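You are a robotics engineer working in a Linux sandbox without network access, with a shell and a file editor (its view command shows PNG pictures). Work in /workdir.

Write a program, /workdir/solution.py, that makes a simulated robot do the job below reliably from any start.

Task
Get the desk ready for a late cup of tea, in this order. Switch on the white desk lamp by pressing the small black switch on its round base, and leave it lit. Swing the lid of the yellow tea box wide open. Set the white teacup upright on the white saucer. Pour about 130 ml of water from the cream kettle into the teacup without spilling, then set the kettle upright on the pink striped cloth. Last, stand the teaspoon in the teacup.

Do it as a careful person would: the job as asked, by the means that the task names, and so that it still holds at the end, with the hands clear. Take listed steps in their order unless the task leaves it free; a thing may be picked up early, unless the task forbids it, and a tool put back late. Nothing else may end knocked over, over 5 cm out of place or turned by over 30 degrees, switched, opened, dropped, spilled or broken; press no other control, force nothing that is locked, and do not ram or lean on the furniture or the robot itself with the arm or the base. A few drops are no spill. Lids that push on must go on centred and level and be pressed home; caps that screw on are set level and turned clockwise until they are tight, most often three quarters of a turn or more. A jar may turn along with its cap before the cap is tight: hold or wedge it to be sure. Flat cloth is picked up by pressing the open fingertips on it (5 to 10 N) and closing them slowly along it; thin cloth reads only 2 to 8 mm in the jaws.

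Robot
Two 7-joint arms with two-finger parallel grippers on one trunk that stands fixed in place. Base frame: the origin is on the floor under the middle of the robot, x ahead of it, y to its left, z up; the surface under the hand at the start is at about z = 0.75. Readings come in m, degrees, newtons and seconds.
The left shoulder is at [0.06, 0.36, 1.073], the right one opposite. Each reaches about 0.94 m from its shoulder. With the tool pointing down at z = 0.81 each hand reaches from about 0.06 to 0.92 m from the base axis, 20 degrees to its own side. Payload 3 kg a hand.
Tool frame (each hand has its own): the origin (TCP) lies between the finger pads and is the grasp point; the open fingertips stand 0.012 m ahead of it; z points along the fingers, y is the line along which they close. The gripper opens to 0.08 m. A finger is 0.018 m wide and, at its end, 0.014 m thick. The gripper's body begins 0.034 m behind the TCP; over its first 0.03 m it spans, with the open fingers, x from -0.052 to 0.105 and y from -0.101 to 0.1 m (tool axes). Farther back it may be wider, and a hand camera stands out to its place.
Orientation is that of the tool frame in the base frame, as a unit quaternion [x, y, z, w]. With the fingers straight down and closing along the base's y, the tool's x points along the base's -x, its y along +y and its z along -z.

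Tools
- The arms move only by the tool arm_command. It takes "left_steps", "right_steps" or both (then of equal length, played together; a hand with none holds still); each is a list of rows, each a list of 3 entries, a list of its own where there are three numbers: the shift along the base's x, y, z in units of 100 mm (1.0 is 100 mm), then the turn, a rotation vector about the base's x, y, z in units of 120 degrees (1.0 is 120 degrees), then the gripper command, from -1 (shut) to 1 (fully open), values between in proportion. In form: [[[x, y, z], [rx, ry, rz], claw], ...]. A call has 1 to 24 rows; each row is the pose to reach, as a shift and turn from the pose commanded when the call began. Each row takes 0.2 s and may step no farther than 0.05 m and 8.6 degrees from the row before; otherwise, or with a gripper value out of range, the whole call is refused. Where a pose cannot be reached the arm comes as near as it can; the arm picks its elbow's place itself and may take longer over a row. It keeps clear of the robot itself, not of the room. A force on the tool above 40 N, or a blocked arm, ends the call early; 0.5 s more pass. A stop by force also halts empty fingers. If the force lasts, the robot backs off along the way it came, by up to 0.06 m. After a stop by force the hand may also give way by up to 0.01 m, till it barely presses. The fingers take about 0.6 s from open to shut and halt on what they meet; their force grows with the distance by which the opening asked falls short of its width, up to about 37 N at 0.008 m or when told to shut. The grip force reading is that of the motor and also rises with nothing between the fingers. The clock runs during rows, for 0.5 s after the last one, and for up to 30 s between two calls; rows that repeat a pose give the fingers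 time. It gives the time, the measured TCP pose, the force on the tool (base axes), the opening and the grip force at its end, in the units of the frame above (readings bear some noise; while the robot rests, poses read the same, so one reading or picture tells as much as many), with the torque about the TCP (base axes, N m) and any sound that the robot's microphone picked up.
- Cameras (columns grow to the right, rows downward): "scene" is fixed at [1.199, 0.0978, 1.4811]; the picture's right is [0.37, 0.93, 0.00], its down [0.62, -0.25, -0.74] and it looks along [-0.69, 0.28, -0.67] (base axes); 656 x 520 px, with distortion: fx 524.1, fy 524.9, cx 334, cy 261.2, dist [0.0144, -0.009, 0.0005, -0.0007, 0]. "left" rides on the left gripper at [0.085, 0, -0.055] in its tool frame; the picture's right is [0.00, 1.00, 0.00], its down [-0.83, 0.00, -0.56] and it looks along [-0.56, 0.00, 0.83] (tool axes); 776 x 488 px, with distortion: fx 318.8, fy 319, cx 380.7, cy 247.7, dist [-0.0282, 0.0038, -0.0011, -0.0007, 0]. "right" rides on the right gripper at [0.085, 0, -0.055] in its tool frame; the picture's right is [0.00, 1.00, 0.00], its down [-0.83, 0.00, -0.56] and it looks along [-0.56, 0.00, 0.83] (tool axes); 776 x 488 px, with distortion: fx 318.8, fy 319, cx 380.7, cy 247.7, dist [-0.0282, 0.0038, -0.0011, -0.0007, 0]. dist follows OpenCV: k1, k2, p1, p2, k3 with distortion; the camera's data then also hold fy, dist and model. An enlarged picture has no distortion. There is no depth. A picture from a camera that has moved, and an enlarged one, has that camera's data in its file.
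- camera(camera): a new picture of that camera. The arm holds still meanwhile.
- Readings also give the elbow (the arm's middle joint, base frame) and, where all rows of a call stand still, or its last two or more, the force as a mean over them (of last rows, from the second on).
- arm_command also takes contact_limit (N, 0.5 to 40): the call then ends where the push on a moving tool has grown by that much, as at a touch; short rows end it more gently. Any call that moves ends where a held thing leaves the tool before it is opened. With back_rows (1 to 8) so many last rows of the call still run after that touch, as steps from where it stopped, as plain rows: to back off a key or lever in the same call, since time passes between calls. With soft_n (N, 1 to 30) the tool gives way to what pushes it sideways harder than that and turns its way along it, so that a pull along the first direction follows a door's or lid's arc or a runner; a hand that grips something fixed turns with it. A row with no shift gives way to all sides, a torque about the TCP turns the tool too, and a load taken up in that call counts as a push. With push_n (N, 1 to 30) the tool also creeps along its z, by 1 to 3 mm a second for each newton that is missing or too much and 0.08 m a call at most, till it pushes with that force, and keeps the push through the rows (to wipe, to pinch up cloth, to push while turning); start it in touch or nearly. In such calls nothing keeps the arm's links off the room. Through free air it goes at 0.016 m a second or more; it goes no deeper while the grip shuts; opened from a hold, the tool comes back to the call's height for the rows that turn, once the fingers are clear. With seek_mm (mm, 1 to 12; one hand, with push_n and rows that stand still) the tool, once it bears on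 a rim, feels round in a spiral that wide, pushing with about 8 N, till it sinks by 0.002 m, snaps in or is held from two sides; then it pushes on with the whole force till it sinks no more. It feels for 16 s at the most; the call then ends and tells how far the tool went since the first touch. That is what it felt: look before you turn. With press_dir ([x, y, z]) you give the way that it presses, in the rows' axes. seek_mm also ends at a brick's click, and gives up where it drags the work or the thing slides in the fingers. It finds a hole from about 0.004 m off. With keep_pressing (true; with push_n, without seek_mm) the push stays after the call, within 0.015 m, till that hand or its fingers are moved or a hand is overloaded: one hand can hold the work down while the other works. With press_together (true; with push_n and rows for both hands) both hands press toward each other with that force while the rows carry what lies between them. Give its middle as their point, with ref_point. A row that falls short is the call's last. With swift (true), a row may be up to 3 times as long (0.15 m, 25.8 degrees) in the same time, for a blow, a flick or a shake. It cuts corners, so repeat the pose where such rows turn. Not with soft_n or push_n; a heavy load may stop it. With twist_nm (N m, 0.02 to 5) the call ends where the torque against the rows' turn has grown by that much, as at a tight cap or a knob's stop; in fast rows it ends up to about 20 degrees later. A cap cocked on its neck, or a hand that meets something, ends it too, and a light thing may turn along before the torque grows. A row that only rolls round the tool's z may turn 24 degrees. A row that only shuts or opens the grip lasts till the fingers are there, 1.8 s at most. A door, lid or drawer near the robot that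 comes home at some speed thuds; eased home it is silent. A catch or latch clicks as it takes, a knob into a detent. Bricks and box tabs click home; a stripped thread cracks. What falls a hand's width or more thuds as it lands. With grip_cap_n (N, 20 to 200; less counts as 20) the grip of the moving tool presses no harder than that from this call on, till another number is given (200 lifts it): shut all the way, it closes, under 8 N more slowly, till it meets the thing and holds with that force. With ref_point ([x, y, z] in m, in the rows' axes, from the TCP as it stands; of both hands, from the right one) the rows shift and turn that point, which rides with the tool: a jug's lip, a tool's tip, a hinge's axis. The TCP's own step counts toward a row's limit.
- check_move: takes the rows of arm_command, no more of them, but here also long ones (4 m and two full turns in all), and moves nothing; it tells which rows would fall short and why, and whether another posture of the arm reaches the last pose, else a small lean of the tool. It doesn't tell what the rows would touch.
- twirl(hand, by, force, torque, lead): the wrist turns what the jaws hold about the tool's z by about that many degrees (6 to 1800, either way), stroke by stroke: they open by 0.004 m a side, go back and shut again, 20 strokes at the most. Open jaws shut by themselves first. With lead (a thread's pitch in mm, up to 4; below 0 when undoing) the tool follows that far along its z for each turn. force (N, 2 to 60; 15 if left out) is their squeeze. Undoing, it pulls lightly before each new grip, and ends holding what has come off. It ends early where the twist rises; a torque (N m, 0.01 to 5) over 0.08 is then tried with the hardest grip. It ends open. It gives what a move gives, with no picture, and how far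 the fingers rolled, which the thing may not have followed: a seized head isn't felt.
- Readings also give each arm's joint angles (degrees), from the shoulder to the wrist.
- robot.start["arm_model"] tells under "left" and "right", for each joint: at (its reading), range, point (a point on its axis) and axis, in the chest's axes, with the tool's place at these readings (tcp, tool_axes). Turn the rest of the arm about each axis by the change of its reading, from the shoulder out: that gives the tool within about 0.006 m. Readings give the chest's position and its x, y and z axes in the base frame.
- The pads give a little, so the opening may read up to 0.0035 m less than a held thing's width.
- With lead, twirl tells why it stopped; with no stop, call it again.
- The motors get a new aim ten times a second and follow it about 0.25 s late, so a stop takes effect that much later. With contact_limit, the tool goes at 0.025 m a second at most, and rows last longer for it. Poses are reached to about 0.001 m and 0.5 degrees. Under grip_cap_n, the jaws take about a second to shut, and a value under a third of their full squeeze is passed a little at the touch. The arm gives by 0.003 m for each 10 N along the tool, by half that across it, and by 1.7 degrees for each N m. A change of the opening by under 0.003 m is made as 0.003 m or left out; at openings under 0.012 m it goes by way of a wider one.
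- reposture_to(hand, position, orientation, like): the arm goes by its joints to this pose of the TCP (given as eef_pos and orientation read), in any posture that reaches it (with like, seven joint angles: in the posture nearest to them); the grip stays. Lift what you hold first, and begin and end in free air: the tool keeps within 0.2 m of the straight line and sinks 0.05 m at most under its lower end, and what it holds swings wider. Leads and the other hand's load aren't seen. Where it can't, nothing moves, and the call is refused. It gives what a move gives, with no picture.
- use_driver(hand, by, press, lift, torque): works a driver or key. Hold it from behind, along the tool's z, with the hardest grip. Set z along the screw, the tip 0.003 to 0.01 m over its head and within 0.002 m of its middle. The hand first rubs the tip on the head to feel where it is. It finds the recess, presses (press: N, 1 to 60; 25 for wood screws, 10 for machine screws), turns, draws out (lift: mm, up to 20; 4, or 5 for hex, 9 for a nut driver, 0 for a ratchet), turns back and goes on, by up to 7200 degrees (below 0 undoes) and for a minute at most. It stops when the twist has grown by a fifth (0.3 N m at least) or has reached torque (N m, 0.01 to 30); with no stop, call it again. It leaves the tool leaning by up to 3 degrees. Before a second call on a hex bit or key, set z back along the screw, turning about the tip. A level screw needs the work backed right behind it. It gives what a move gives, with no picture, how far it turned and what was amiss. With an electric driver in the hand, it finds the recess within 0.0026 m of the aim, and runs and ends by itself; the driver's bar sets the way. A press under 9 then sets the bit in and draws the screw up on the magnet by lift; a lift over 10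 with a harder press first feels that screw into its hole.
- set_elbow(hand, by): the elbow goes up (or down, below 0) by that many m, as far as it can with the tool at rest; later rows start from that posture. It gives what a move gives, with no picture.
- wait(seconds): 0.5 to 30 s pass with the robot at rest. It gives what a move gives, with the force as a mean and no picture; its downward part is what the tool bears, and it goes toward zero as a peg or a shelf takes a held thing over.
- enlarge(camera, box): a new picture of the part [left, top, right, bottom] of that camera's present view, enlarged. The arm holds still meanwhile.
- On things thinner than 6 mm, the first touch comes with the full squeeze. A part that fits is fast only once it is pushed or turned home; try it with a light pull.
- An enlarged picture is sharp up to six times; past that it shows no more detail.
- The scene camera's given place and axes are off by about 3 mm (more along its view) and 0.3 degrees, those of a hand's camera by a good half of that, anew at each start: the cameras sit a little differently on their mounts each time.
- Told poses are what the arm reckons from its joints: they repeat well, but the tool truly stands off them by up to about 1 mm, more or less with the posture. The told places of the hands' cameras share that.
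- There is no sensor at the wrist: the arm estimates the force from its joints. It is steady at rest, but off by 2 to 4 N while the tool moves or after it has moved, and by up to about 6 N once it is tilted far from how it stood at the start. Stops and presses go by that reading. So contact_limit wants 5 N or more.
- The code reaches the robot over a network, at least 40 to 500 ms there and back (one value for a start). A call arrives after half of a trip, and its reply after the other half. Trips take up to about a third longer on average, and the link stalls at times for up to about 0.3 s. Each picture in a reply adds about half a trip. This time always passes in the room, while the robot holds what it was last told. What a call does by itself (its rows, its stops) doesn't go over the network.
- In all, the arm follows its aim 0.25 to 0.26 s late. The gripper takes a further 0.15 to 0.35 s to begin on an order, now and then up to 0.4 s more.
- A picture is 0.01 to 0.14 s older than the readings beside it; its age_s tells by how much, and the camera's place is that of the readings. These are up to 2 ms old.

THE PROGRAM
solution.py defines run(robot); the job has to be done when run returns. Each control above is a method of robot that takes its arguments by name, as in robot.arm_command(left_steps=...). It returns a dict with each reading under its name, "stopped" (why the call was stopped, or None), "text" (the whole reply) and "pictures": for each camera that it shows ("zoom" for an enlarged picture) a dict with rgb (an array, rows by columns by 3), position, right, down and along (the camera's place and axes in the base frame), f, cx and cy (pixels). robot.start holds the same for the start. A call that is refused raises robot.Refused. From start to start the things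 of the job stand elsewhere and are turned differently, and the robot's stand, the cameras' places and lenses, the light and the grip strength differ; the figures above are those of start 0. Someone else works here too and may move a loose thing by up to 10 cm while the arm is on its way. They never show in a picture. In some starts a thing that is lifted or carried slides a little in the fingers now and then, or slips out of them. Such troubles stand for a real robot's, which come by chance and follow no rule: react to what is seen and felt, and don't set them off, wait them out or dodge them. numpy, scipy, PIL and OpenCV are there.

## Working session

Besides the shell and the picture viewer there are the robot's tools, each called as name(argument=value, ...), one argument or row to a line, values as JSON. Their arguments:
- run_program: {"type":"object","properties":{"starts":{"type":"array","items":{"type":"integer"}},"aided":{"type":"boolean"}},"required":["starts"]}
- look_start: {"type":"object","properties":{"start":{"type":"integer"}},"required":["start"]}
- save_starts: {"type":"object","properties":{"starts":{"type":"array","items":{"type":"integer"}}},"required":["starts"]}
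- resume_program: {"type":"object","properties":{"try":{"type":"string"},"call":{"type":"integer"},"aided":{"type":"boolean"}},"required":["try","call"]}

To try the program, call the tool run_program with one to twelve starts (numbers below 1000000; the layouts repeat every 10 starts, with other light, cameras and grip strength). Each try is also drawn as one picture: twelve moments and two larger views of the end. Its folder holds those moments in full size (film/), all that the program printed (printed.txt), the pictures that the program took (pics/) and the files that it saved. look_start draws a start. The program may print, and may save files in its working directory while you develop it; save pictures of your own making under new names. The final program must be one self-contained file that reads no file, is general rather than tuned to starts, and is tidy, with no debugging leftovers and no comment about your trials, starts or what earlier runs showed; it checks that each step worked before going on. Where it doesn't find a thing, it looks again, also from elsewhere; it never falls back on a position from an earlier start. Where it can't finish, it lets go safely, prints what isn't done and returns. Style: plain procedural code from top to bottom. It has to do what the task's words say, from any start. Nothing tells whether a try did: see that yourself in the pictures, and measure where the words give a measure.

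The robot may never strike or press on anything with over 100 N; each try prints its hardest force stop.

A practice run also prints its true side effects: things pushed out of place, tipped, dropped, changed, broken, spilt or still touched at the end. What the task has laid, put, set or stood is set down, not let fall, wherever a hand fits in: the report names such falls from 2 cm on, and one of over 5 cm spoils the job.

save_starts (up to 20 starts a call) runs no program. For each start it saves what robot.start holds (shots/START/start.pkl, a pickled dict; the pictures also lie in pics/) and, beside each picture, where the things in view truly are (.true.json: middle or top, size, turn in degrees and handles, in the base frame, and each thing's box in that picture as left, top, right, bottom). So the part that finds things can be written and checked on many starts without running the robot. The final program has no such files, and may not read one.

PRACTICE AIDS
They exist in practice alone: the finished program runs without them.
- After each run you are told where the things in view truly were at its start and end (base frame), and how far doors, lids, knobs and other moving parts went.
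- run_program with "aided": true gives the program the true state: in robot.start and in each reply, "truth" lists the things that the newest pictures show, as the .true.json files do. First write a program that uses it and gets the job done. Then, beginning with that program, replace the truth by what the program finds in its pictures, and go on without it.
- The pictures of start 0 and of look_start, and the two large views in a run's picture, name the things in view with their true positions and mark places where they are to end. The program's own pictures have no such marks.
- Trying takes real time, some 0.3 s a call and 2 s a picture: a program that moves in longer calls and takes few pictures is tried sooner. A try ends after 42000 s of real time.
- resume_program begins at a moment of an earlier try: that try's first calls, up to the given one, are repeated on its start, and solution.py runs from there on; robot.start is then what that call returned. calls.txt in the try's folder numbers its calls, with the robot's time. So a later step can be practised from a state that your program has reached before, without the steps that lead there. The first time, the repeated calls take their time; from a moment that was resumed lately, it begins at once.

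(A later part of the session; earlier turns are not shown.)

```bash
cd /workdir; cat dev/src/d_shapes.py dev/src/e_sight.py
```

```text
# ---------------------------------------------------------------- how the things look

# Colours as their middle and their spread in log brightness, log red over green and log blue over green.
PALE, CREAM, DARK, YELLOW, PINK, STEEL, WOOD = range(7)
COLOURS = [((5.1, -0.05, 0.05), (0.9, 0.27, 0.25)), ((5.1, -0.02, -0.06), (0.8, 0.22, 0.2)), ((3.7, -0.05, 0.08), (0.92, 0.35, 0.3)),
           ((4.6, 0.02, -1.15), (1.5, 0.25, 0.6)), ((5.0, 0.3, 0.24), (0.9, 0.2, 0.17)), ((4.9, -0.06, 0.03), (1.5, 0.22, 0.22)),
           ((4.8, 0.17, -0.55), (1.2, 0.28, 0.42))]


def part(colour, points, stress=1.0):
    """A convex piece of a thing, given by points on it (mm). Stress is how much it counts in a picture."""
    points = np.asarray(points, float) / 1000
    hull = ConvexHull(points)
    face, corner = np.nonzero(hull.neighbors > np.arange(len(hull.simplices))[:, None])
    faces = np.column_stack([face, hull.neighbors[face, corner]])
    middle = (points.min(axis=0) + points.max(axis=0)) / 2
    return {"colour": colour, "stress": stress, "planes": hull.equations, "triangles": points[hull.simplices], "faces": faces,
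            "edges": points[hull.simplices[face[:, None], (corner[:, None] + [1, 2]) % 3]],
            "sharp": hull.equations[faces, :3].prod(axis=1).sum(axis=1) < 0.45,
            "middle": middle, "size": np.linalg.norm(points - middle, axis=1).max()}


def lathe(profile, centre=(0, 0), count=36):
    return np.vstack([ring(radius, height, count, centre) for radius, height in profile])


def block(xs, ys, zs):
    return np.array(list(product(xs, ys, zs)), float)


def tube(colour, way, radius, width, stress):
    """A bent rod along these points of the x-z plane."""
    ball = lathe([(np.cos(a), np.sin(a)) for a in np.radians([-75, -45, -15, 15, 45, 75])], count=12)
    ball *= 1.02 * np.array([radius, width, radius])
    return [part(colour, np.vstack([ball + [a[0], 0, a[1]], ball + [b[0], 0, b[1]]]), stress) for a, b in zip(way, way[1:])]


def box_shape(opened):
    def lid(points):
        return (points - 1000 * HINGE) @ spin([0, 1, 0], -opened).T + 1000 * HINGE

    return [part(YELLOW, block((-30, 30), (-45, 45), (0, 49))), part(YELLOW, lid(block((-29, 32.2), (-45.5, 45.5), (49.5, 50.5)))),
            part(None, block((-28.5, 28.5), (-43.5, 43.5), (48, 49.5)), 0.5),
            part(PALE, lid(block((-25, 29), (-41, 41), (50, 51))), 1.5), part(PALE, lid(block((-21, -2), (-36, 36), (50, 51.5))), 1.5)]


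SHAPES = {
    "kettle": [part(CREAM, lathe([(79.5, 15), (75, 60), (68, 125), (62, 190)])), part(DARK, lathe([(77, 1), (77, 15)])),
               part(None, lathe([(61.7, 190), (61.7, 196)]), 0.5),
               part(DARK, np.maximum(lathe([(60, 195.5), (60, 200), (45, 204), (20, 207)]), [-44.5, -99, 0]), 2),
               part(DARK, lathe([(9, 218), (12, 220), (12, 224.5), (9, 226.5)], (-13, 0), 16)),
               part(CREAM, [(-80, 0, 196), (-53, 26, 196), (-53, -26, 196), (-63, 0, 165)], 0.5),
               part(DARK, np.vstack([block((-10, 10), (-77.5, -72), (42,)), block((-10, 10), (-68, -62), (140,))]) @ spin(UP, 0.175)),
               part(DARK, block((100, 125), (-12.5, 12.5), (18, 25)) @ spin(UP, np.radians(60))),
               *tube(DARK, [(67, 176.5), (96, 180), (113, 174), (123, 157.5), (127, 75), (124.5, 55), (109, 43), (80, 36.5)], 11.5, 11, 2)],
    "cup": [part(PALE, lathe([(21, 0), (30.5, 10), (36.3, 20), (40, 30), (42, 45), (43.4, 61.8)])),
            part(PALE, lathe([(40.5, 61.5), (40.5, 62.5)]), 0.7),
            *tube(PALE, [(44, 51), (54, 52), (61, 47), (63.5, 40), (59.5, 29), (48, 21.5), (36, 18)], 4.5, 5.7, 1.5)],
    "saucer": [part(PALE, lathe([(35, 0), (75, 18), (75, 19.5)]))],
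    "lamp": [part(PALE, lathe([(85, 1), (85, 12), (81, 17), (65, 19)])), part(DARK, lathe([(7.5, 17), (7.5, 22.5)], 1000 * SWITCH[:2], 16), 8)],
    "box": box_shape(0),
    "cloth": [part(PINK, block((-75, 75), (-75, 75), (1, 3)))],
    "spoon": [part(STEEL, [(x, side * y, z + up) for x, y, z in piece for side in (-1, 1) for up in (-0.7, 0.7)])
              for piece in ([(-69, 2, 1), (-66, 4, 1), (-58, 4.5, 1.5), (-30, 3.3, 5)], [(-31, 3.3, 5), (1, 2.1, 11)],
                            [(0, 2.1, 11), (15, 1.9, 13), (27, 2.3, 11)])]
             + [part(STEEL, lathe([(5, 1), (11, 5), (14.3, 10)], count=20) * [1.55, 1, 1] + [47, 0, 0]),
                part(WOOD, block((-82, 82), (-17, 17), (-1, 0)), 0.55)],
    "pads": [part(DARK, block((-9.2, 9), (side * 40, side * 48.9), (-5.3, 9.4))) for side in (-1, 1)],
}
SHAPES["raised spoon"] = SHAPES["spoon"][:-1]
# For each thing: the height of its most telling outline and the turn after which that repeats (0 if
# it is round), how much its colours count against its edges, how well each of these shows as a
# rule, how many places are tried in a search, and the least match that is believed.
LOOKS = {name: dict(zip(("top", "period", "tint", "edges", "colours", "seeds", "least"), row)) for name, *row in [
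    ("kettle", 0.2, 0, 0.5, 0.36, 0.8, 3, 0.55),
    ("cup", 0.061, 0, 0.5, 0.4, 0.8, 4, 0.55),
    ("saucer", 0.02, 0, 0.5, 0.7, 0.9, 4, 0.5),
    ("lamp", 0.017, 360, 0.5, 0.45, 0.8, 6, 0.55),
    ("box", 0.05, 180, 1, 0.26, 0.72, 5, 0.55),
    ("cloth", 0.003, 90, 1.5, 0.5, 0.65, 4, 0.5),
    ("spoon", 0.007, 360, 3, 0.35, 0.8, 12, 0.42),
    ("raised spoon", 0, 0, 0.7, 0.35, 0.7, 0, 0),
    ("pads", 0, 0, 0.4, 0.3, 0.7, 0, 0)]}
# A finger whose pad faces -y, and the hand's body, in the tool frame.
FINGER = [part(None, block((-10, 10), (-1, 16), (-7, 14))),
          part(None, np.vstack([block((-11, 11), (0, 18), (-4, -3)), block((-13, 13), (9, 31), (-40, -20))]))]
CAMERA_PLACE = np.array([0.085, 0, -0.055])
CAMERA_AXES = np.column_stack([[0, 1, 0], unit([-0.8265, 0, -0.563]), unit([-0.563, 0, 0.8265])])
PALM = [part(None, block((-34, 34), (-105, 105), (-90, -33)))]


# ---------------------------------------------------------------- matching shapes to pictures

# A view is a picture with its camera's data, the robot's bulk at that moment and maps, at several
# scales, of where the picture has edges of each direction and each of the colours (-1 to 1, in bytes).
DIRECTIONS = 12
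LEVELS = 5


def tones_of(rgb, blur=0.8):
    red, green, blue = cv2.split(np.log(cv2.GaussianBlur(rgb.astype(np.float32), (0, 0), blur) + 12))
    return np.dstack([(red + green + blue) / 3, red - green, np.maximum(blue - green, -1.3)])


def edge_maps(tones):
    slopes = np.array([cv2.Sobel(tones, cv2.CV_32F, *order) for order in ((1, 0), (0, 1))]) * np.float32([1, 1.5, 1.2]) / 8
    dx, dy = np.take_along_axis(slopes, (slopes ** 2).sum(axis=0).argmax(axis=2)[None, ..., None], axis=3)[..., 0]
    steep = np.hypot(dx, dy)
    thin = cv2.Canny(np.int16(dx * 5000), np.int16(dy * 5000), 35, 70, L2gradient=True) > 0
    off = wrap(2 * (np.arctan2(dx, -dy)[thin] - np.arange(DIRECTIONS)[:, None] * np.pi / DIRECTIONS)) / 2
    maps = np.zeros((DIRECTIONS, *steep.shape), np.float32)
    maps[:, thin] = (steep / (steep + 0.035))[thin] * np.clip(1.3 - np.abs(off) / 0.3, 0, 1)
    return maps


def view_of(picture, camera):
    tones = tones_of(picture["rgb"])
    edges, levels = edge_maps(tones), []
    colours = [1 / (1 + (((tones - np.float32(middle)) / np.float32(spread)) ** 2).sum(axis=2) ** 2) for middle, spread in COLOURS]
    for level in range(LEVELS):
        lines = [(cv2.GaussianBlur(edge, (0, 0), 1) - cv2.GaussianBlur(edge, (0, 0), 3)) * 4.5 * 2 ** level for edge in edges]
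        levels.append(np.array([np.uint8(128.5 + 127 * np.clip(values, -1, 1)) for values in lines + colours]))
        edges, colours = ([cv2.pyrDown(values) for values in group] for group in (edges, colours))
    view = {"eye": np.array(picture["position"]), "axes": np.column_stack([picture[key] for key in ("right", "down", "along")]),
            "focal": np.array([picture["f"], picture.get("fy") or picture["f"]]), "middle": np.array([picture["cx"], picture["cy"]]),
            "dist": (0,) * 5 if picture.get("dist") is None else picture["dist"], "size": np.array(tones.shape[1::-1]),
            "camera": camera, "tones": tones, "levels": levels, "balls": np.zeros((0, 4)), "solids": []}
    if camera == "scene":
        view["eye"] = np.median(state["scene eyes"] or [view["eye"]], axis=0)
    for hand in HANDS:
        width = reading(hand, "width")
        centres, radii = arm_balls(hand, posture(hand)[None], width, np.zeros((0, 4)))
        view["balls"] = np.vstack([view["balls"], np.column_stack([centres[0], radii])[:len(ARM_BALLS) if hand == camera else None]])
        if hand == camera:
            view["tool"] = tool = joined((view["eye"], view["axes"]), inverse((CAMERA_PLACE, CAMERA_AXES)))
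            view["eye"] = placed(CAMERA_PLACE + state[hand]["mount"], tool)
            view["solids"] = [(PALM, tool)] + [(FINGER, joined(tool, (np.array([0, side * width / 2, 0]), np.diag([side, side, 1.0]))))
                                               for side in (-1, 1)]
    return view


def pixels(view, points):
    local = (points - view["eye"]) @ view["axes"]
    depth = np.maximum(local[..., 2], 1e-3)
    x, y = np.clip(local[..., 0] / depth, -2, 2), np.clip(local[..., 1] / depth, -2, 2)
    k1, k2, p1, p2, k3 = view["dist"]
    r2 = x * x + y * y
    scale = 1 + r2 * (k1 + r2 * (k2 + r2 * k3))
    bent = np.stack([x * scale + 2 * p1 * x * y + p2 * (r2 + 2 * x * x), y * scale + p1 * (r2 + 2 * y * y) + 2 * p2 * x * y], axis=-1)
    return bent * view["focal"] + view["middle"]


def in_frame(view, points):
    spots = pixels(view, points)
    return ((spots > 3) & (spots < view["size"] - 4)).all(axis=-1)


def direction_of(steps):
    return np.round(np.arctan2(steps[..., 1], steps[..., 0]) * DIRECTIONS / np.pi).astype(int) % DIRECTIONS


def look_up(view, level, points, channels):
    """The values of a view's maps at points (n, m, 3)."""
    maps = view["levels"][level]
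    spots = np.clip(pixels(view, points) / 2 ** level, 0, np.array(maps.shape[:0:-1]) - 1)
    spots[..., 1] += channels * maps.shape[1]
    return (cv2.remap(maps.reshape(-1, maps.shape[2]), spots.astype(np.float32), None, cv2.INTER_LINEAR) - 128.0) / 127


def behind(parts, eye, points, owners=-1, colours=None):
    """Which points the parts hide from the eye.

    For the parts' own points, owners and colours tell what each lies on; where parts of one colour
    overlap, the points of the first count, whichever is in front.
    """
    hidden = np.zeros(len(points), bool)
    gaps = sight_gap(eye[None], points + 0.1 * unit(points - eye), np.array([piece["middle"] for piece in parts]),
                     np.array([piece["size"] for piece in parts]))[0]
    for number, piece in enumerate(parts):
        alike = np.zeros(len(points), bool) if colours is None else colours == piece["colour"]
        close = np.flatnonzero((gaps[:, number] < 0.001) & np.where(alike, number < owners, number != owners) & ~hidden)
        if len(close):
            normals, offsets = piece["planes"][:, :3], piece["planes"][:, 3] - 0.0003
            start, end = points[close] @ normals.T + offsets, normals @ eye + offsets
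            crossing = start / (start - end + 1e-12)
            enters = np.maximum(np.where(end < start, crossing, -1).max(axis=1), -1.0 * alike[close])
            hidden[close] = enters < np.where(end < start, 1, crossing).min(axis=1)
    return hidden


def unhidden(eye, points, balls, solids=(), but=()):
    """Which points are hidden from the eye neither by the balls and solids nor by a thing that is not named."""
    if "lamp" in state["things"]:
        balls = np.vstack([balls, np.column_stack([placed(SHADE[:, :3], state["things"]["lamp"]), SHADE[:, 3]])])
    seen = sight_gap(eye[None], points, balls[:, :3], balls[:, 3]).min(axis=-1)[0] > 0
    things = [(SHAPES[name], pose) for name, pose in whereabouts().items() if name not in but and name in ("kettle", "cup", "box")]
    for parts, pose in [*solids, *things]:
        seen[seen] = ~behind(parts, placed(eye, inverse(pose)), placed(points[seen], inverse(pose)))
    return seen


def in_sight(view, points, but=()):
    return in_frame(view, points) & unhidden(view["eye"], points, view["balls"], view["solids"], but)


def spread_over(sizes, count):
    """Evenly spaced samples of pieces of these sizes: the piece of each, and how far into it that lies."""
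    ends = np.cumsum(sizes)
    at = (np.arange(count) + 0.5) / count * ends[-1]
    which = np.searchsorted(ends, at)
    return which, (ends[which] - at) / sizes[which]


def outline(name, eye, count=450):
    """What an eye sees of a thing, in its own frame: points, the edges' tangents and the faces' colours (-1 on edges)."""
    parts, edges, faces = SHAPES[name], [], []
    for number, piece in enumerate(parts):
        facing = piece["planes"] @ np.r_[eye, 1]
        shown = (facing[piece["faces"]] > 0).sum(axis=1)
        ends = piece["edges"][((shown == 1) | ((shown == 2) & piece["sharp"])) & (piece["colour"] != WOOD)]
        edges.append((ends, np.linalg.norm(ends[:, 1] - ends[:, 0], axis=1) * piece["stress"], np.full(len(ends), number)))
        if piece["colour"] is not None:
            corners = piece["triangles"][facing > 0]
            area = np.linalg.norm(np.cross(corners[:, 1] - corners[:, 0], corners[:, 2] - corners[:, 0]), axis=1)
            area *= facing[facing > 0] / np.linalg.norm(eye - corners[:, 0], axis=1) * piece["stress"] ** 1.5
            faces.append((corners, area, np.full(len(area), number)))
    ends, lengths, edge_owners = (np.concatenate(column) for column in zip(*edges))
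    corners, areas, face_owners = (np.concatenate(column) for column in zip(*faces))
    edge, along = spread_over(lengths, int(count / (1 + LOOKS[name]["tint"])))
    face, depth = spread_over(areas, count - len(edge))
    a, b = np.sqrt(depth)[:, None], (np.arange(len(face)) * 0.618 % 1)[:, None]
    points = np.vstack([ends[edge, 0] + along[:, None] * (ends[edge, 1] - ends[edge, 0]),
                        (1 - a) * corners[face, 0] + a * ((1 - b) * corners[face, 1] + b * corners[face, 2])])
    tangents = np.vstack([unit(ends[edge, 1] - ends[edge, 0]), np.zeros((len(face), 3))])
    colours = np.r_[np.full(len(edge), -1), [parts[number]["colour"] for number in face_owners[face]]]
    seen = ~behind(parts, eye, points, np.r_[edge_owners[edge], face_owners[face]], colours)
    return points[seen], tangents[seen], colours[seen]


def expected(view, name, pose, count=450):
    """Points of the thing, in its own frame, that the view should show, their maps and the share of it that they make."""
    points, tangents, colours = outline(name, placed(view["eye"], inverse(pose)), count)
    there = placed(points, pose)
    steps = pixels(view, there + 0.001 * tangents @ pose[1].T) - pixels(view, there)
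    channels = np.where(colours < 0, direction_of(steps), DIRECTIONS + colours)
    seen = in_sight(view, there, but=name.split())
    return points[seen], channels[seen], seen.sum() / max(1, len(seen))


def level_for(view, place, distance):
    """The scale of maps at which this distance, at that place, is a pixel or so."""
    reach = max(0.1, np.linalg.norm(place - view["eye"]))
    return int(np.clip(np.round(np.log2(distance * view["focal"][0] / reach)), 0, LEVELS - 1))


def varied(pose, changes, pivot):
    """The pose shifted and turned by rows of six changes, which are given in a frame fixed to it, the pivot."""
    turns = Rotation.from_rotvec(changes[:, 3:] @ pivot[1].T).as_matrix()
    return placed(placed(changes[:, :3], pivot) - turns @ pivot[0], pose), pose[1] @ turns


def fit(views, name, pose, spread, pivot=UNMOVED, rounds=9, tries=160):
    """The pose, within about spread of the given one, at which the thing matches the views best."""
    middle, cloud = np.zeros(6), np.diag(spread)
    for number in range(rounds):
        if number % 4 == 0:
            samples = [expected(view, name, tuple(x[0] for x in varied(pose, middle[None], pivot))) for view in views]
        changes = middle + state["random"].normal(size=(tries, len(cloud))) @ cloud
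        places, axes = varied(pose, changes, pivot)
        scores = -0.004 * ((changes / np.maximum(spread, 1e-9)) ** 2).sum(axis=1)
        for view, (points, channels, share) in zip(views, samples):
            if len(points) > 8:
                there = points @ np.swapaxes(axes, 1, 2) + places[:, None]
                wander = np.median(pixels(view, there[:20]).std(axis=0).max(axis=1))
                level = int(np.clip(np.round(np.log2(0.4 * wander + 1e-6)), 0, LEVELS - 1))
                scores += look_up(view, level, there, channels).mean(axis=1) * np.sqrt(share)
        elite = changes[np.argsort(-scores)[:tries // 8]]
        middle = np.average(elite, axis=0, weights=np.log((len(elite) + 1) / np.arange(1, len(elite) + 1)))
        cloud = np.linalg.qr(np.vstack([(elite - middle) / np.sqrt(len(elite)), 0.35 * cloud]), mode="r")
    return tuple(x[0] for x in varied(pose, middle[None], pivot))


def likeness(view, name, pose, slack=0.001, count=450):
    """How well the view shows the thing at this pose.

    Gives the match (about 1 for the thing itself, under 0.5 for anything else), the share of the
    thing that is in sight, and the sum of the evidence that it is there.
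    """
    points, channels, share = expected(view, name, pose, count)
    edges = channels < DIRECTIONS
    if min(edges.sum(), (~edges).sum()) < 0.012 * count:
        return np.zeros(3)
    values = look_up(view, level_for(view, pose[0], slack), placed(points, pose)[None], channels)[0]
    beside = channels == DIRECTIONS + WOOD
    colours = [values[channels == k].mean() for k in set(channels[~edges & ~beside]) if (channels == k).sum() > 0.01 * count] or [0]
    colour = np.prod(colours) ** (1 / len(colours))
    match = values[edges].mean() / LOOKS[name]["edges"] * np.clip((colour - 0.35) / (LOOKS[name]["colours"] - 0.35), 0, 1)
    for side in (beside & (points[:, 1] > 0), beside & (points[:, 1] < 0)):
        if side.any():
            match *= np.interp(values[side].mean(), [0.1, 0.4, 0.8], [0, 0.85, 1])
    return np.array([match, share, (values - np.where(edges, 0.12, 0.55)).sum() / count])


def seeds(views, name, allowed, foot):
    """The places on the desk where the views come nearest to showing the top of the thing."""
    height, period, cell, margin = LOOKS[name]["top"], LOOKS[name]["period"], 0.004, 36
    plane = np.stack(np.meshgrid(np.arange(0, 1.25, cell), np.arange(-0.95, 0.95, cell), DESK + foot + height, indexing="ij"), axis=-1)[:, :, 0]
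    maps = np.zeros((DIRECTIONS + len(COLOURS), *plane.shape[:2]), np.float32)
    total = np.full(plane.shape[:2], 0.3, np.float32)
    for view in views:
        seen = in_frame(view, plane) & (unit(view["eye"] - plane)[..., 2] > 0.35)
        if not seen.any():
            continue
        cells = plane[seen]
        level = level_for(view, cells[np.argsort(np.linalg.norm(cells - view["eye"], axis=1))[len(cells) // 4]], cell)
        spots = pixels(view, cells)
        along_x, along_y = (pixels(view, cells + 0.001 * axis) - spots for axis in np.eye(3)[:2])
        columns, rows = np.minimum(np.round(spots / 2 ** level), (view["size"] - 1) // 2 ** level).astype(int).T
        weights = sharpness(view, cells) ** 2
        values = (view["levels"][level][:, rows, columns] - np.float32(128)) * np.float32(weights / 127)
        total[seen] += weights
        for number, (x, y, _) in enumerate(heading(k * np.pi / DIRECTIONS) for k in range(DIRECTIONS)):
            maps[number][seen] += values[direction_of(x * along_x + y * along_y), np.arange(len(cells))]
        maps[DIRECTIONS:, seen] += values[DIRECTIONS:]
    maps /= total
    points, tangents, colours = outline(name, 5 * UP, 240 if period else 600)
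    top = np.abs(points[:, 2] - height) < 0.012
    yaws, scores = np.radians(np.arange(0, period or 1, 7.5)), []
    for turn in (spin(UP, yaw) for yaw in yaws):
        channels = np.where(colours < 0, direction_of(tangents @ turn.T), DIRECTIONS + colours)[top]
        offsets = margin + np.round(points[top] @ turn.T / cell).astype(int)
        scores.append(sum(maps[k, i:i - 2 * margin, j:j - 2 * margin] for k, (i, j, _) in zip(channels, offsets)))
    score, which = np.max(scores, axis=0), np.argmax(scores, axis=0)
    places = plane[margin:-margin, margin:-margin]
    peaks = (score == cv2.dilate(score, np.ones((11, 11)))) & (score > 0) & allowed(places)
    order = np.argsort(-score[peaks])[:LOOKS[name]["seeds"]]
    return [standing(place, yaw, foot) for place, yaw in zip(places[peaks][order], yaws[which[peaks]][order])]


def flat(shift, turn):
    return np.array([shift, shift, 0.001, 0, 0, turn])


def sharpness(view, place):
    """How much a view counts at a place: 1 where a pixel covers less than 2 mm of the desk."""
    ray = view["eye"] - place
    return np.minimum(1, 0.002 * view["focal"][0] * np.sqrt(np.maximum(0.1, unit(ray)[..., 2])) / np.linalg.norm(ray, axis=-1))


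def judged(views, name, poses):
    """One pose from the poses that fit the single views, its match, and how much of the thing was seen."""
    match, share, evidence = np.array([likeness(view, name, pose) for view, pose in zip(views, poses)]).T
    weights = share * [sharpness(view, pose[0]) ** 2 for view, pose in zip(views, poses)] + 1e-6
    trust = weights * (np.maximum(match, 0) ** 3 + 1e-6) / [
        (0.25 + (view["camera"] == "scene") * 0.5 + np.linalg.norm(view["eye"] - pose[0])) ** 2 for view, pose in zip(views, poses)]
    place, ahead = (np.average(values, axis=0, weights=trust) for values in ([p[0] for p in poses], [p[1][:, 0] for p in poses]))
    return {"pose": standing(place, bearing(ahead)), "poses": poses, "match": np.average(match, weights=weights), "seen": weights.sum(),
            "evidence": (evidence * weights / np.maximum(share, 1e-3)).sum()}


def settled(views, name, guess, shift, turn):
    """Fit the thing to each view by itself, since the cameras disagree a little."""
    poses = [fit([view], name, guess, flat(shift, turn), rounds=6, tries=120) for view in views]
    return judged(views, name, [fit([view], name, pose, flat(0.002, turn / 3), rounds=7, tries=100) for view, pose in zip(views, poses)])


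def turned_best(views, name, sighting):
    """Sightings for the likeliest ways that the thing may be turned where it stands."""
    options = [[(pose[0], spin(UP, turn) @ pose[1]) for pose in sighting["poses"]]
               for turn in np.radians(np.arange(0, 360, LOOKS[name]["period"] or 7.5))]
    options.sort(key=lambda option: -sum(likeness(view, name, pose, 0.004, 300)[2] * sharpness(view, pose[0]) ** 2
                                         for view, pose in zip(views, option)))
    return [judged(views, name, [fit([view], name, pose, flat(0.003, 0.06)) for view, pose in zip(views, option)]) for option in options[:3]]


def strongest(sightings):
    return sorted(sightings, key=lambda sighting: -sighting["evidence"] * np.clip(sighting["match"], 0, 1))


def search(views, name, allowed, height=0.0):
    """What looks most like the thing, best first, among the places that are allowed."""
    found = strongest([settled(views, name, seed, 0.007, 0.08 * bool(LOOKS[name]["period"])) for seed in seeds(views, name, allowed, height)])
    if name in ("kettle", "cup", "box"):
        found = strongest([turned for sighting in found[:2] for turned in turned_best(views, name, sighting)])
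    return found


def learn_mount(view):
    """Tell from where its own open fingers appear how far a hand's camera sits from its given place."""
    hand = view["camera"]
    bare = dict(view, solids=[], balls=np.zeros((1, 4)))
    fits = [fit([bare], "pads", view["tool"], np.r_[np.full(3, 0.0022), np.zeros(3)], rounds=12) for _ in range(3)]
    pads = max(fits, key=lambda pose: likeness(bare, "pads", pose, 1e-4)[0])
    if likeness(bare, "pads", pads, 1e-4)[0] > 0.6:
        state[hand]["mount"] = state[hand]["mount"] - placed(pads[0], inverse(view["tool"]))


def whereabouts():
    return {**state["things"], **{state[hand]["holds"]: held_pose(hand) for hand in HANDS if state[hand]["holds"]}}
```

```bash
cd /workdir; cat dev/src/f_look.py dev/src/m_hands.py
```

```text
# ---------------------------------------------------------------- looking

THINGS = ("kettle", "cup", "saucer", "lamp", "box", "cloth", "spoon")
# How far a thing tends to slip in the fingers, along and about the tool's axes.
SLIPS = {"cup": np.array([0.003, 0.001, 0.005, 0.03, 0.14, 0.04]), "kettle": np.array([0.003, 0.001, 0.003, 0.05, 0.05, 0.03])}


def look(camera):
    return view_of(state["robot"].camera(camera=camera)["pictures"][camera], camera)


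def within(place, distance):
    return lambda places: np.linalg.norm((places - place)[..., :2], axis=-1) < distance


def keep(name, pose):
    """Note where a thing stands. A cup in the saucer and a kettle on the cloth stand a little higher."""
    under, height = {"cup": ("saucer", WELL), "kettle": ("cloth", 0.003)}.get(name, (None, 0))
    on_it = under in state["things"] and within(pose[0], 0.03)(state["things"][under][0])
    state["things"][name] = standing(pose[0], yaw_of(pose), height * on_it)


def is_plain(name, sighting):
    return sighting["match"] > LOOKS[name]["least"] and sighting["seen"] > 0.2


def likeliest(name, sightings):
    """The strongest sighting. It counts less where it is far from before, turned otherwise, or was not borne out."""
    before = state["things"].get(name)
    for sighting in sightings:
        pose = sighting["pose"]
        if sighting["match"] < 0.8:
            sighting["match"] *= 0.85 ** sum(within(place, 0.025)(pose[0]) for place in state["misses"][name])
        if before:
            sighting["evidence"] *= 1 - (0.25 if name == "box" else 0.06) * min(1, abs(wrap(yaw_of(pose) - yaw_of(before))) / 0.6)
            sighting["evidence"] *= 1 if within(before[0], 0.13)(pose[0]) else 0.5
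    return strongest([sighting for sighting in sightings if is_plain(name, sighting)] or sightings)[0]


def locate(views, name, thorough):
    """Find a thing in the views and note its place. Tells whether it was seen."""
    before = state["things"].get(name)
    found = [settled(views, name, before, 0.005, 0.05)] if before else []
    if thorough or not found:
        found += search(views, name, within(np.zeros(3), 1.2), before[0][2] - DESK if before else 0)
    elif found[0]["seen"] > 0.3 and not is_plain(name, found[0]):
        found += search(views, name, within(before[0], 0.13))
    sighting = likeliest(name, found) if found else None
    if not sighting or not is_plain(name, sighting):
        return False
    pose, exact = sighting["pose"], state["exact"].get(name)
    if exact and within(exact[0], 0.012)(pose[0]):
        pose = exact if name in ("kettle", "box", "lamp", "spoon") and near(exact, pose, 0.02, 0.2) else (exact[0], pose[1])
    keep(name, pose)
    return True


def take_stock(views):
    """Bring the places of the things up to date. The lamp is left alone, since it looks quite different once lit."""
    state["views"] = views
    for name in THINGS:
        if name not in (state["left"]["holds"], state["right"]["holds"]) and not (name == "lamp" and name in state["things"]):
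            locate(views, name, thorough=False)


def turn_cup(view, place, thought):
    """The cup's pose with its handle where that stands out against the desk, else as it was thought to point."""
    arc = ((0.05, 0.052), (0.055, 0.052), (0.061, 0.047), (0.0635, 0.04), (0.06, 0.03))
    points = place + np.vstack([ring(radius, height, 120) for radius, height in arc])
    beside = in_sight(view, points, but=("cup",))
    beside &= ~behind(SHAPES["cup"][:1], view["eye"] - place, points - place + 0.1 * unit(points - view["eye"]))
    wood = look_up(view, 0, points[None], DIRECTIONS + WOOD)[0]
    bare, covered = ((share * beside).reshape(len(arc), -1).mean(axis=0) for share in (wood, 1 - wood))
    score = covered * np.sqrt(np.roll(bare, 7) * np.roll(bare, -7))
    score = (np.roll(score, 1) + score + np.roll(score, -1)) / 3
    return place, spin(UP, np.radians(3 * score.argmax())) if score.max() > 0.45 else thought[1]


def look_closely(name, hand):
    """Place a thing exactly, by the camera of a hand that is near it. Tells whether it was there."""
    thought, view = state["things"][name], look(hand)
    found = [settled([view], name, thought, shift, turn) for shift, turn in ((0.002, 0.02), (0.006, 0.07), (0.012, 0.12))]
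    sighting = likeliest(name, found + search([view], name, within(thought[0], 0.13), thought[0][2] - DESK))
    if not is_plain(name, sighting):
        state["misses"][name].append(thought[0])
        return False
    keep(name, turn_cup(view, sighting["pose"][0], thought) if name == "cup" else sighting["pose"])
    state["exact"][name] = state["things"][name]
    return True


def align_scene(name):
    """Tell from a thing that has been placed exactly where the scene camera really is."""
    view, exact = state["views"][0], state["things"][name]
    sighting = settled([view], name, exact, 0.008, 0.03)
    if sighting["match"] > 0.7 and sighting["seen"] > 0.25 and within(exact[0], 0.02)(sighting["pose"][0]):
        state["scene eyes"].append(view["eye"] + (exact[0] - sighting["pose"][0]) * [1, 1, 0])


def look_at_load(hand):
    """See how the thing sits in the fingers. Tells whether it has slipped so far that its way must be planned anew."""
    arm, view, thought = state[hand], look(hand), held_pose(hand)
    name, grip = arm["holds"], arm["grip"]
    poses = [fit([view], name, thought, size * SLIPS[name], grip, rounds=12) for size in (0.5, 0.5, 1, 1, 2, 2, 3)]
    poses = [fit([view], name, pose, 0.3 * SLIPS[name], grip, rounds=8) for pose in poses]
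    (match, _, _), pose = max(((likeness(view, name, pose), pose) for pose in poses), key=lambda pair: pair[0][2])
    if match > 0.6 and (name == "kettle" or not near(pose, thought, 0.005, 0.08)):
        arm["grip"] = joined(inverse(pose), pose_of(hand))
        arm["load"] = load_of(name, arm["grip"])
    return not near(held_pose(hand), thought, 0.016, 0.17)


def desk_is_bare(points):
    """Whether each of these points of the desk shows as plain wood in one of the latest views."""
    points = np.reshape(points, (-1, 3))
    wood = [in_sight(view, points) * look_up(view, 1, points[None], DIRECTIONS + WOOD)[0] for view in state["views"]]
    return bool((np.max(wood, axis=0) > 0.5).all())


def warmth(points):
    """How warm the light is at these points, in each of the latest views that shows them."""
    values = []
    for view in state["views"]:
        columns, rows = np.clip(np.round(pixels(view, points)).astype(int), 0, view["size"] - 1).T
        values.append(np.where(in_sight(view, points), view["tones"][rows, columns] @ [0, 1, -1], np.nan))
    return np.array(values)


def note_darkness():
    pool = placed(np.vstack([ring(radius, 0, int(400 * radius), (0.3, 0)) for radius in (0.04, 0.08, 0.12, 0.16)]), state["things"]["lamp"])
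    state["darkness"] = pool, warmth(pool)


def lamp_is_lit():
    pool, before = state["darkness"]
    return np.nanmedian(warmth(pool) - before) > 0.1


def lid_angle(hand):
    """How far the box's lid stands open."""
    view, angles, evidence = look(hand), np.radians(np.arange(0, 121, 12)), []
    for angle in angles:
        SHAPES["box"] = box_shape(angle)
        evidence.append(settled([view], "box", state["things"]["box"], 0.004, 0.03)["evidence"])
    SHAPES["box"] = box_shape(angles[np.argmax(evidence)])
    return angles[np.argmax(evidence)]


def spoon_stands(hand):
    """Whether the spoon's handle is seen leaning out of the cup."""
    view, cup = look(hand), state["things"]["cup"][0]
    del state["things"]["spoon"]
    for yaw in np.radians(np.arange(0, 360, 12)):
        leaning = joined((cup, spin(UP, yaw)), (np.array([-0.036, 0, 0.05]), spin([0, 1, 0], np.radians(44))))
        pose = fit([view], "raised spoon", leaning, np.array([0.003, 0.003, 0.003, 0.15, 0.04, 0.06]), rounds=8)
        match, share, _ = likeness(view, "raised spoon", pose)
        if match > 0.6 and share > 0.2:
            return True
    return False


# ---------------------------------------------------------------- what the steps share

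def camera_pose(eye, target, down):
    """The tool's pose that puts its camera at eye, looking at target, with this way down in the picture."""
    along = unit(target - eye)
    down = unit(down - along * (down @ along))
    axes = np.column_stack([np.cross(down, along), down, along]) @ CAMERA_AXES.T
    return eye - axes @ CAMERA_PLACE, axes


def lookouts(hand, eyes, target, cost):
    """Plans, best first, that point the hand's camera at target and leave the scene camera its view."""
    choices = []
    for eye in eyes:
        across = unit(np.cross(UP, target - eye) + 1e-6)
        choices += [dict(pose=camera_pose(eye, target, down), cost=cost(eye) + extra)
                    for down, extra in ((UP + 0.1 * np.cross(across, UP), 0), (across, 0.1), (-across, 0.1))]
    plans = open_plans(choices, hands=(hand,), seeds=6, floor=0.1)
    watched = np.array([target] + [pose[0] + 0.04 * UP for pose in state["things"].values()])
    for plan in plans:
        centres, radii = arm_balls(hand, plan["first"][None])
        hidden = sight_gap(state["scene eye"][None], watched, centres[0], radii)[0].min(axis=1) < 0.05
        plan["cost"] += 0.3 * hidden[0] + 0.15 * hidden[1:].sum()
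    return sorted(plans, key=worth, reverse=True)


def go_home(hand):
    """Take the arm high up on its own side, where its camera overlooks the desk."""
    arm = state[hand]
    if "home" not in arm:
        side = 1 if hand == "left" else -1
        known = [pose[0] for pose in state["things"].values()] or [np.array([0.55, 0, DESK])]
        eyes = [np.array([x, side * y, z]) for x in (0.15, 0.25, 0.35) for y in (0.5, 0.58, 0.66) for z in (1.3, 1.4)]
        plans = lookouts(hand, eyes, np.mean(known, axis=0), lambda eye: eye[0] - abs(eye[1]))
        if not plans:
            raise Failed(f"no resting place for the {hand} arm")
        arm["home"] = plans[0]["first"]
    if np.abs(posture(hand) - arm["home"]).max() > 0.1:
        travel(hand, arm["home"])


def seek(name):
    """Look for a thing from other places with a free hand, first where it was seen last. Tells whether it was found."""
    spots = [np.array([x, y, DESK]) for x, y in ((0.5, -0.25), (0.5, 0.15), (0.75, -0.1), (0.4, -0.55), (0.35, -0.05), (0.6, 0.4))]
    spots = [state["things"][name][0]] * 2 + spots[:2] if name in state["things"] else spots
    used = []
    for spot in spots:
        eyes = [spot + point for point in np.vstack([ring(0.1, 0.42, 6), ring(0.27, 0.36, 10)])]
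        balls = np.vstack([np.zeros((1, 4))] + [np.column_stack([centres[0], radii]) for centres, radii in
                                                (arm_balls(hand, posture(hand)[None]) for hand in HANDS if state[hand]["holds"])])

        def cost(eye):
            return 1 - unhidden(eye, spot + ring(0.05, 0.02, 8), balls, but=(name,)).mean() + sum(within(eye, 0.2)(old) for old in used)

        plans = [plan for hand in HANDS if not state[hand]["holds"] for plan in lookouts(hand, eyes, spot, cost)[:1]]
        for plan in sorted(plans, key=worth)[-1:]:
            travel(plan["hand"], plan["first"])
            view = look(plan["hand"])
            go_home(plan["hand"])
            used.append(view["eye"])
            if locate([view], name, thorough=True):
                return True
    return False


def survey(*needed):
    """Look round with all cameras. What is needed is searched for all over the desk, if need be from elsewhere."""
    take_stock([look(camera) for camera in ("scene", *HANDS)])
    find(*needed)


def find(*names):
    for name in names:
        if not locate(state["views"], name, thorough=True) and not seek(name) and name not in state["things"]:
            raise Failed(f"the {name} is nowhere to be seen")


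def best(plans, what):
    if not plans:
        raise Failed(f"no way to {what}")
    return plans[0]


def approach(name, planner, plans=None):
    """Take a hand to where its plan begins, and look at the thing from there and from each of the plan's stations.

    Gives the plan and a function that moves a planned pose along with where the thing turned out to be.
    """
    for _ in range(5):
        plan, thought = best(plans or planner(), f"get at the {name}"), state["things"][name]
        hand, way_back, plans = plan["hand"], [], None

        def follow_thing(pose):
            return joined(state["things"][name], joined(inverse(thought), pose))

        set_jaws(hand, plan["opening"])
        travel(hand, plan["first"])
        for station in [None, *plan.get("stations", ())]:
            if station is not None:
                way_back.insert(0, pose_of(hand))
                move(hand, follow_thing(station))
            if not look_closely(name, hand) or not near(follow_thing(plan["aim"]), plan["aim"], 0.02, np.radians(15)):
                break
        else:
            align_scene(name)
            return plan, follow_thing
        state["doubt"] += 0.1
        if way_back:
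            move(hand, *way_back)
        go_home(hand)
        survey(name)
    raise Failed(f"the {name} was never where it had been seen")


def plan_grasp(name, grips, stations):
    """Plans that end with the open fingers round the thing.

    Each of the grips is a dict: the tool's pose in the thing's frame, a cost and perhaps the nudge that the
    closing fingers give the thing. A station lies so far back and up from the grip.
    """
    choices = []
    for option in grips:
        aim = joined(joined(state["things"][name], option.get("nudge", UNMOVED)), option["grip"])
        first, *others = [raised(backed(aim, back), up) for back, up in stations]
        choices.append(dict(option, pose=first, stations=others, aim=aim, opening=OPENINGS[name]))
    plans = open_plans(choices, seeds=max(16, 500 // len(choices)), opening=OPENINGS[name])
    return extend(plans, "in", lambda plan: [dict(way=[*plan["stations"], plan["aim"]])],
                  touching=(name,), floor=None, opening=OPENINGS[name])


def plan_carry(plans, name, leg, options, count=30, touching=()):
    """Add a leg with the thing in the hand; options(plan, its pose) lists dicts with the thing's stops."""
    def tool_options(plan):
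        return [{**option, leg + " stops": option["stops"], "way": [joined(stop, plan["grip"]) for stop in option["stops"]]}
                for option in options(plan, joined(plan["pose"], inverse(plan["grip"])))]

    return extend(plans, leg, tool_options, count, touching=touching, gone=(name,), floor=None,
                  opening=np.mean(WIDTHS[name]), load=lambda plan: load_of(name, plan["grip"]))


def plan_release(plans, name, touching=()):
    return extend(plans, "out", lambda plan: [dict(way=[backed(plan["pose"], 0.07)])],
                  touching=touching, gone=(name,), floor=None, opening=OPENINGS[name])


def plan_held(hand):
    return plan_from_here(hand, grip=state[hand]["grip"])


def grasp(name, planner, plans=None):
    """Take a thing in the fingers. Gives the plan and the function that fits its poses to the thing."""
    plan, follow_thing = approach(name, planner, plans)
    hand, aim = plan["hand"], follow_thing(plan["aim"])
    if name == "spoon":
        if glide(hand, raised(aim, -0.005), step=0.001, contact_limit=6):
            move(hand, raised(pose_of(hand), 0.0015))
    else:
        move(hand, aim, step=0.008, contact_limit=10)
    if not WIDTHS[name][0] < set_jaws(hand, 0) < WIDTHS[name][1]:
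        set_jaws(hand, OPENINGS[name])
        raise Failed(f"the fingers missed the {name}")
    grip = joined(inverse(joined(state["things"][name], plan.get("nudge", UNMOVED))), pose_of(hand))
    state[hand].update(holds=name, grip=grip, load=load_of(name, grip))
    state[hand]["trail"] = [held_pose(hand)]
    return plan, follow_thing


def check_hold(hand):
    """Make sure that the thing is still in the fingers. Tells whether it sits in them as before."""
    arm = state[hand]
    name = arm["holds"]
    if not WIDTHS[name][0] < reading(hand, "width") < WIDTHS[name][1]:
        arm["trail"] = []
        raise Failed(f"the {name} slipped out of the fingers")
    return name not in SLIPS or not look_at_load(hand)


def held_pose(hand):
    return joined(pose_of(hand), inverse(state[hand]["grip"]))


def carry(hand, *poses, **options):
    """Take what the hand holds through these poses of its own, on a way that has to be free."""
    state[hand]["trail"] += through([held_pose(hand), *poses])
    move(hand, *[joined(pose, state[hand]["grip"]) for pose in poses], **options)


def carry_watchfully(hand, stops, **options):
    """Carry in stages, with a check of the hold after each. Tells whether it got through without a slip."""
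    way = through([held_pose(hand), *stops], 0.02, 0.12)
    for stage in np.array_split(np.arange(len(way)), (len(way) + 4) // 5):
        carry(hand, *way[stage[0]:stage[-1] + 1], **options)
        if not check_hold(hand):
            return False
    return True


def lower(hand, pose, spare=0.008):
    """Let what the hand holds down on to its pose, or that much deeper, until it touches."""
    glide(hand, raised(joined(pose, state[hand]["grip"]), -spare), step=0.0015, contact_limit=6)


def let_go(hand):
    """Open the fingers and draw them back."""
    arm = state[hand]
    name = arm["holds"]
    keep(name, held_pose(hand))
    arm.update(holds=None, load=np.zeros((0, 4)), trail=[])
    set_jaws(hand, OPENINGS[name], rows=5)
    move(hand, backed(pose_of(hand), 0.07), step=0.008)


def put_back(hand):
    """Take what the hand holds back the way it came; if that is barred, set it down where it is."""
    trail, grip, now = state[hand]["trail"], state[hand]["grip"], held_pose(hand)
    latest = np.round([np.linalg.norm(place - now[0]) + 0.1 * np.linalg.norm(turn_between(axes, now[1])) for place, axes in trail], 2).argmin()
    if glide(hand, *[joined(pose, grip) for pose in trail[latest::-1]], step=0.012, angle=0.05, contact_limit=20):
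        now = held_pose(hand)
        glide(hand, joined(standing(now[0], yaw_of(now)), grip), step=0.005, angle=0.03, contact_limit=15)


def withdraw(hand):
    """After a failed attempt: put back what the hand holds and take the hand clear."""
    if state[hand]["holds"]:
        if state[hand]["trail"]:
            put_back(hand)
        let_go(hand)
    elif room(hand, posture(hand)[None])[0] < 0.015:
        glide(hand, backed(pose_of(hand), 0.06), step=0.008, contact_limit=15)
    go_home(hand)


def plan_shift(name, grasps, goals, ways, planner, least):
    """Plans to set a thing at one of the goals, where the planner finds more ease than least.

    ways(pose, goal) lists dicts with the thing's stops.
    """
    was, chosen = state["things"][name], []
    for goal in goals[state["attempt"]:] + goals[:state["attempt"]]:
        plans = plan_release(plan_carry(grasps, name, "shift", lambda plan, pose: ways(pose, goal)), name)
        if plans:
            state["things"][name] = goal
            ease = min(plans[0]["ease"] + 0.3, max([plan["ease"] for plan in planner()], default=0))
            state["things"][name] = was
            if ease > least + 0.1:
                least, chosen = ease, plans
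        if least > 0.6:
            break
    return chosen


def make_room(planner, name, shift_planner, wanted):
    """The planner's plans; while they have less ease than wanted, the named thing is shifted first."""
    plans = planner()
    for _ in range(2):
        ease = plans[0]["ease"] if plans else 0
        shifts = shift_planner(ease) if ease < wanted and name in state["things"] else []
        if not shifts:
            break
        plan, follow_thing = grasp(name, lambda: shift_planner(0), shifts)
        hand, stops = plan["hand"], [follow_thing(stop) for stop in plan["shift stops"]]
        if name == "kettle":
            carry(hand, *stops, step=0.008, angle=0.06, rest=2)
        else:
            carry(hand, *stops[:-1], raised(stops[-1], 0.008), step=0.012, angle=0.08)
            check_hold(hand)
            lower(hand, stops[-1], spare=0.005)
        let_go(hand)
        seen = look_closely(name, hand)
        go_home(hand)
        if not seen:
            survey(name)
        plans = planner()
    return plans
```

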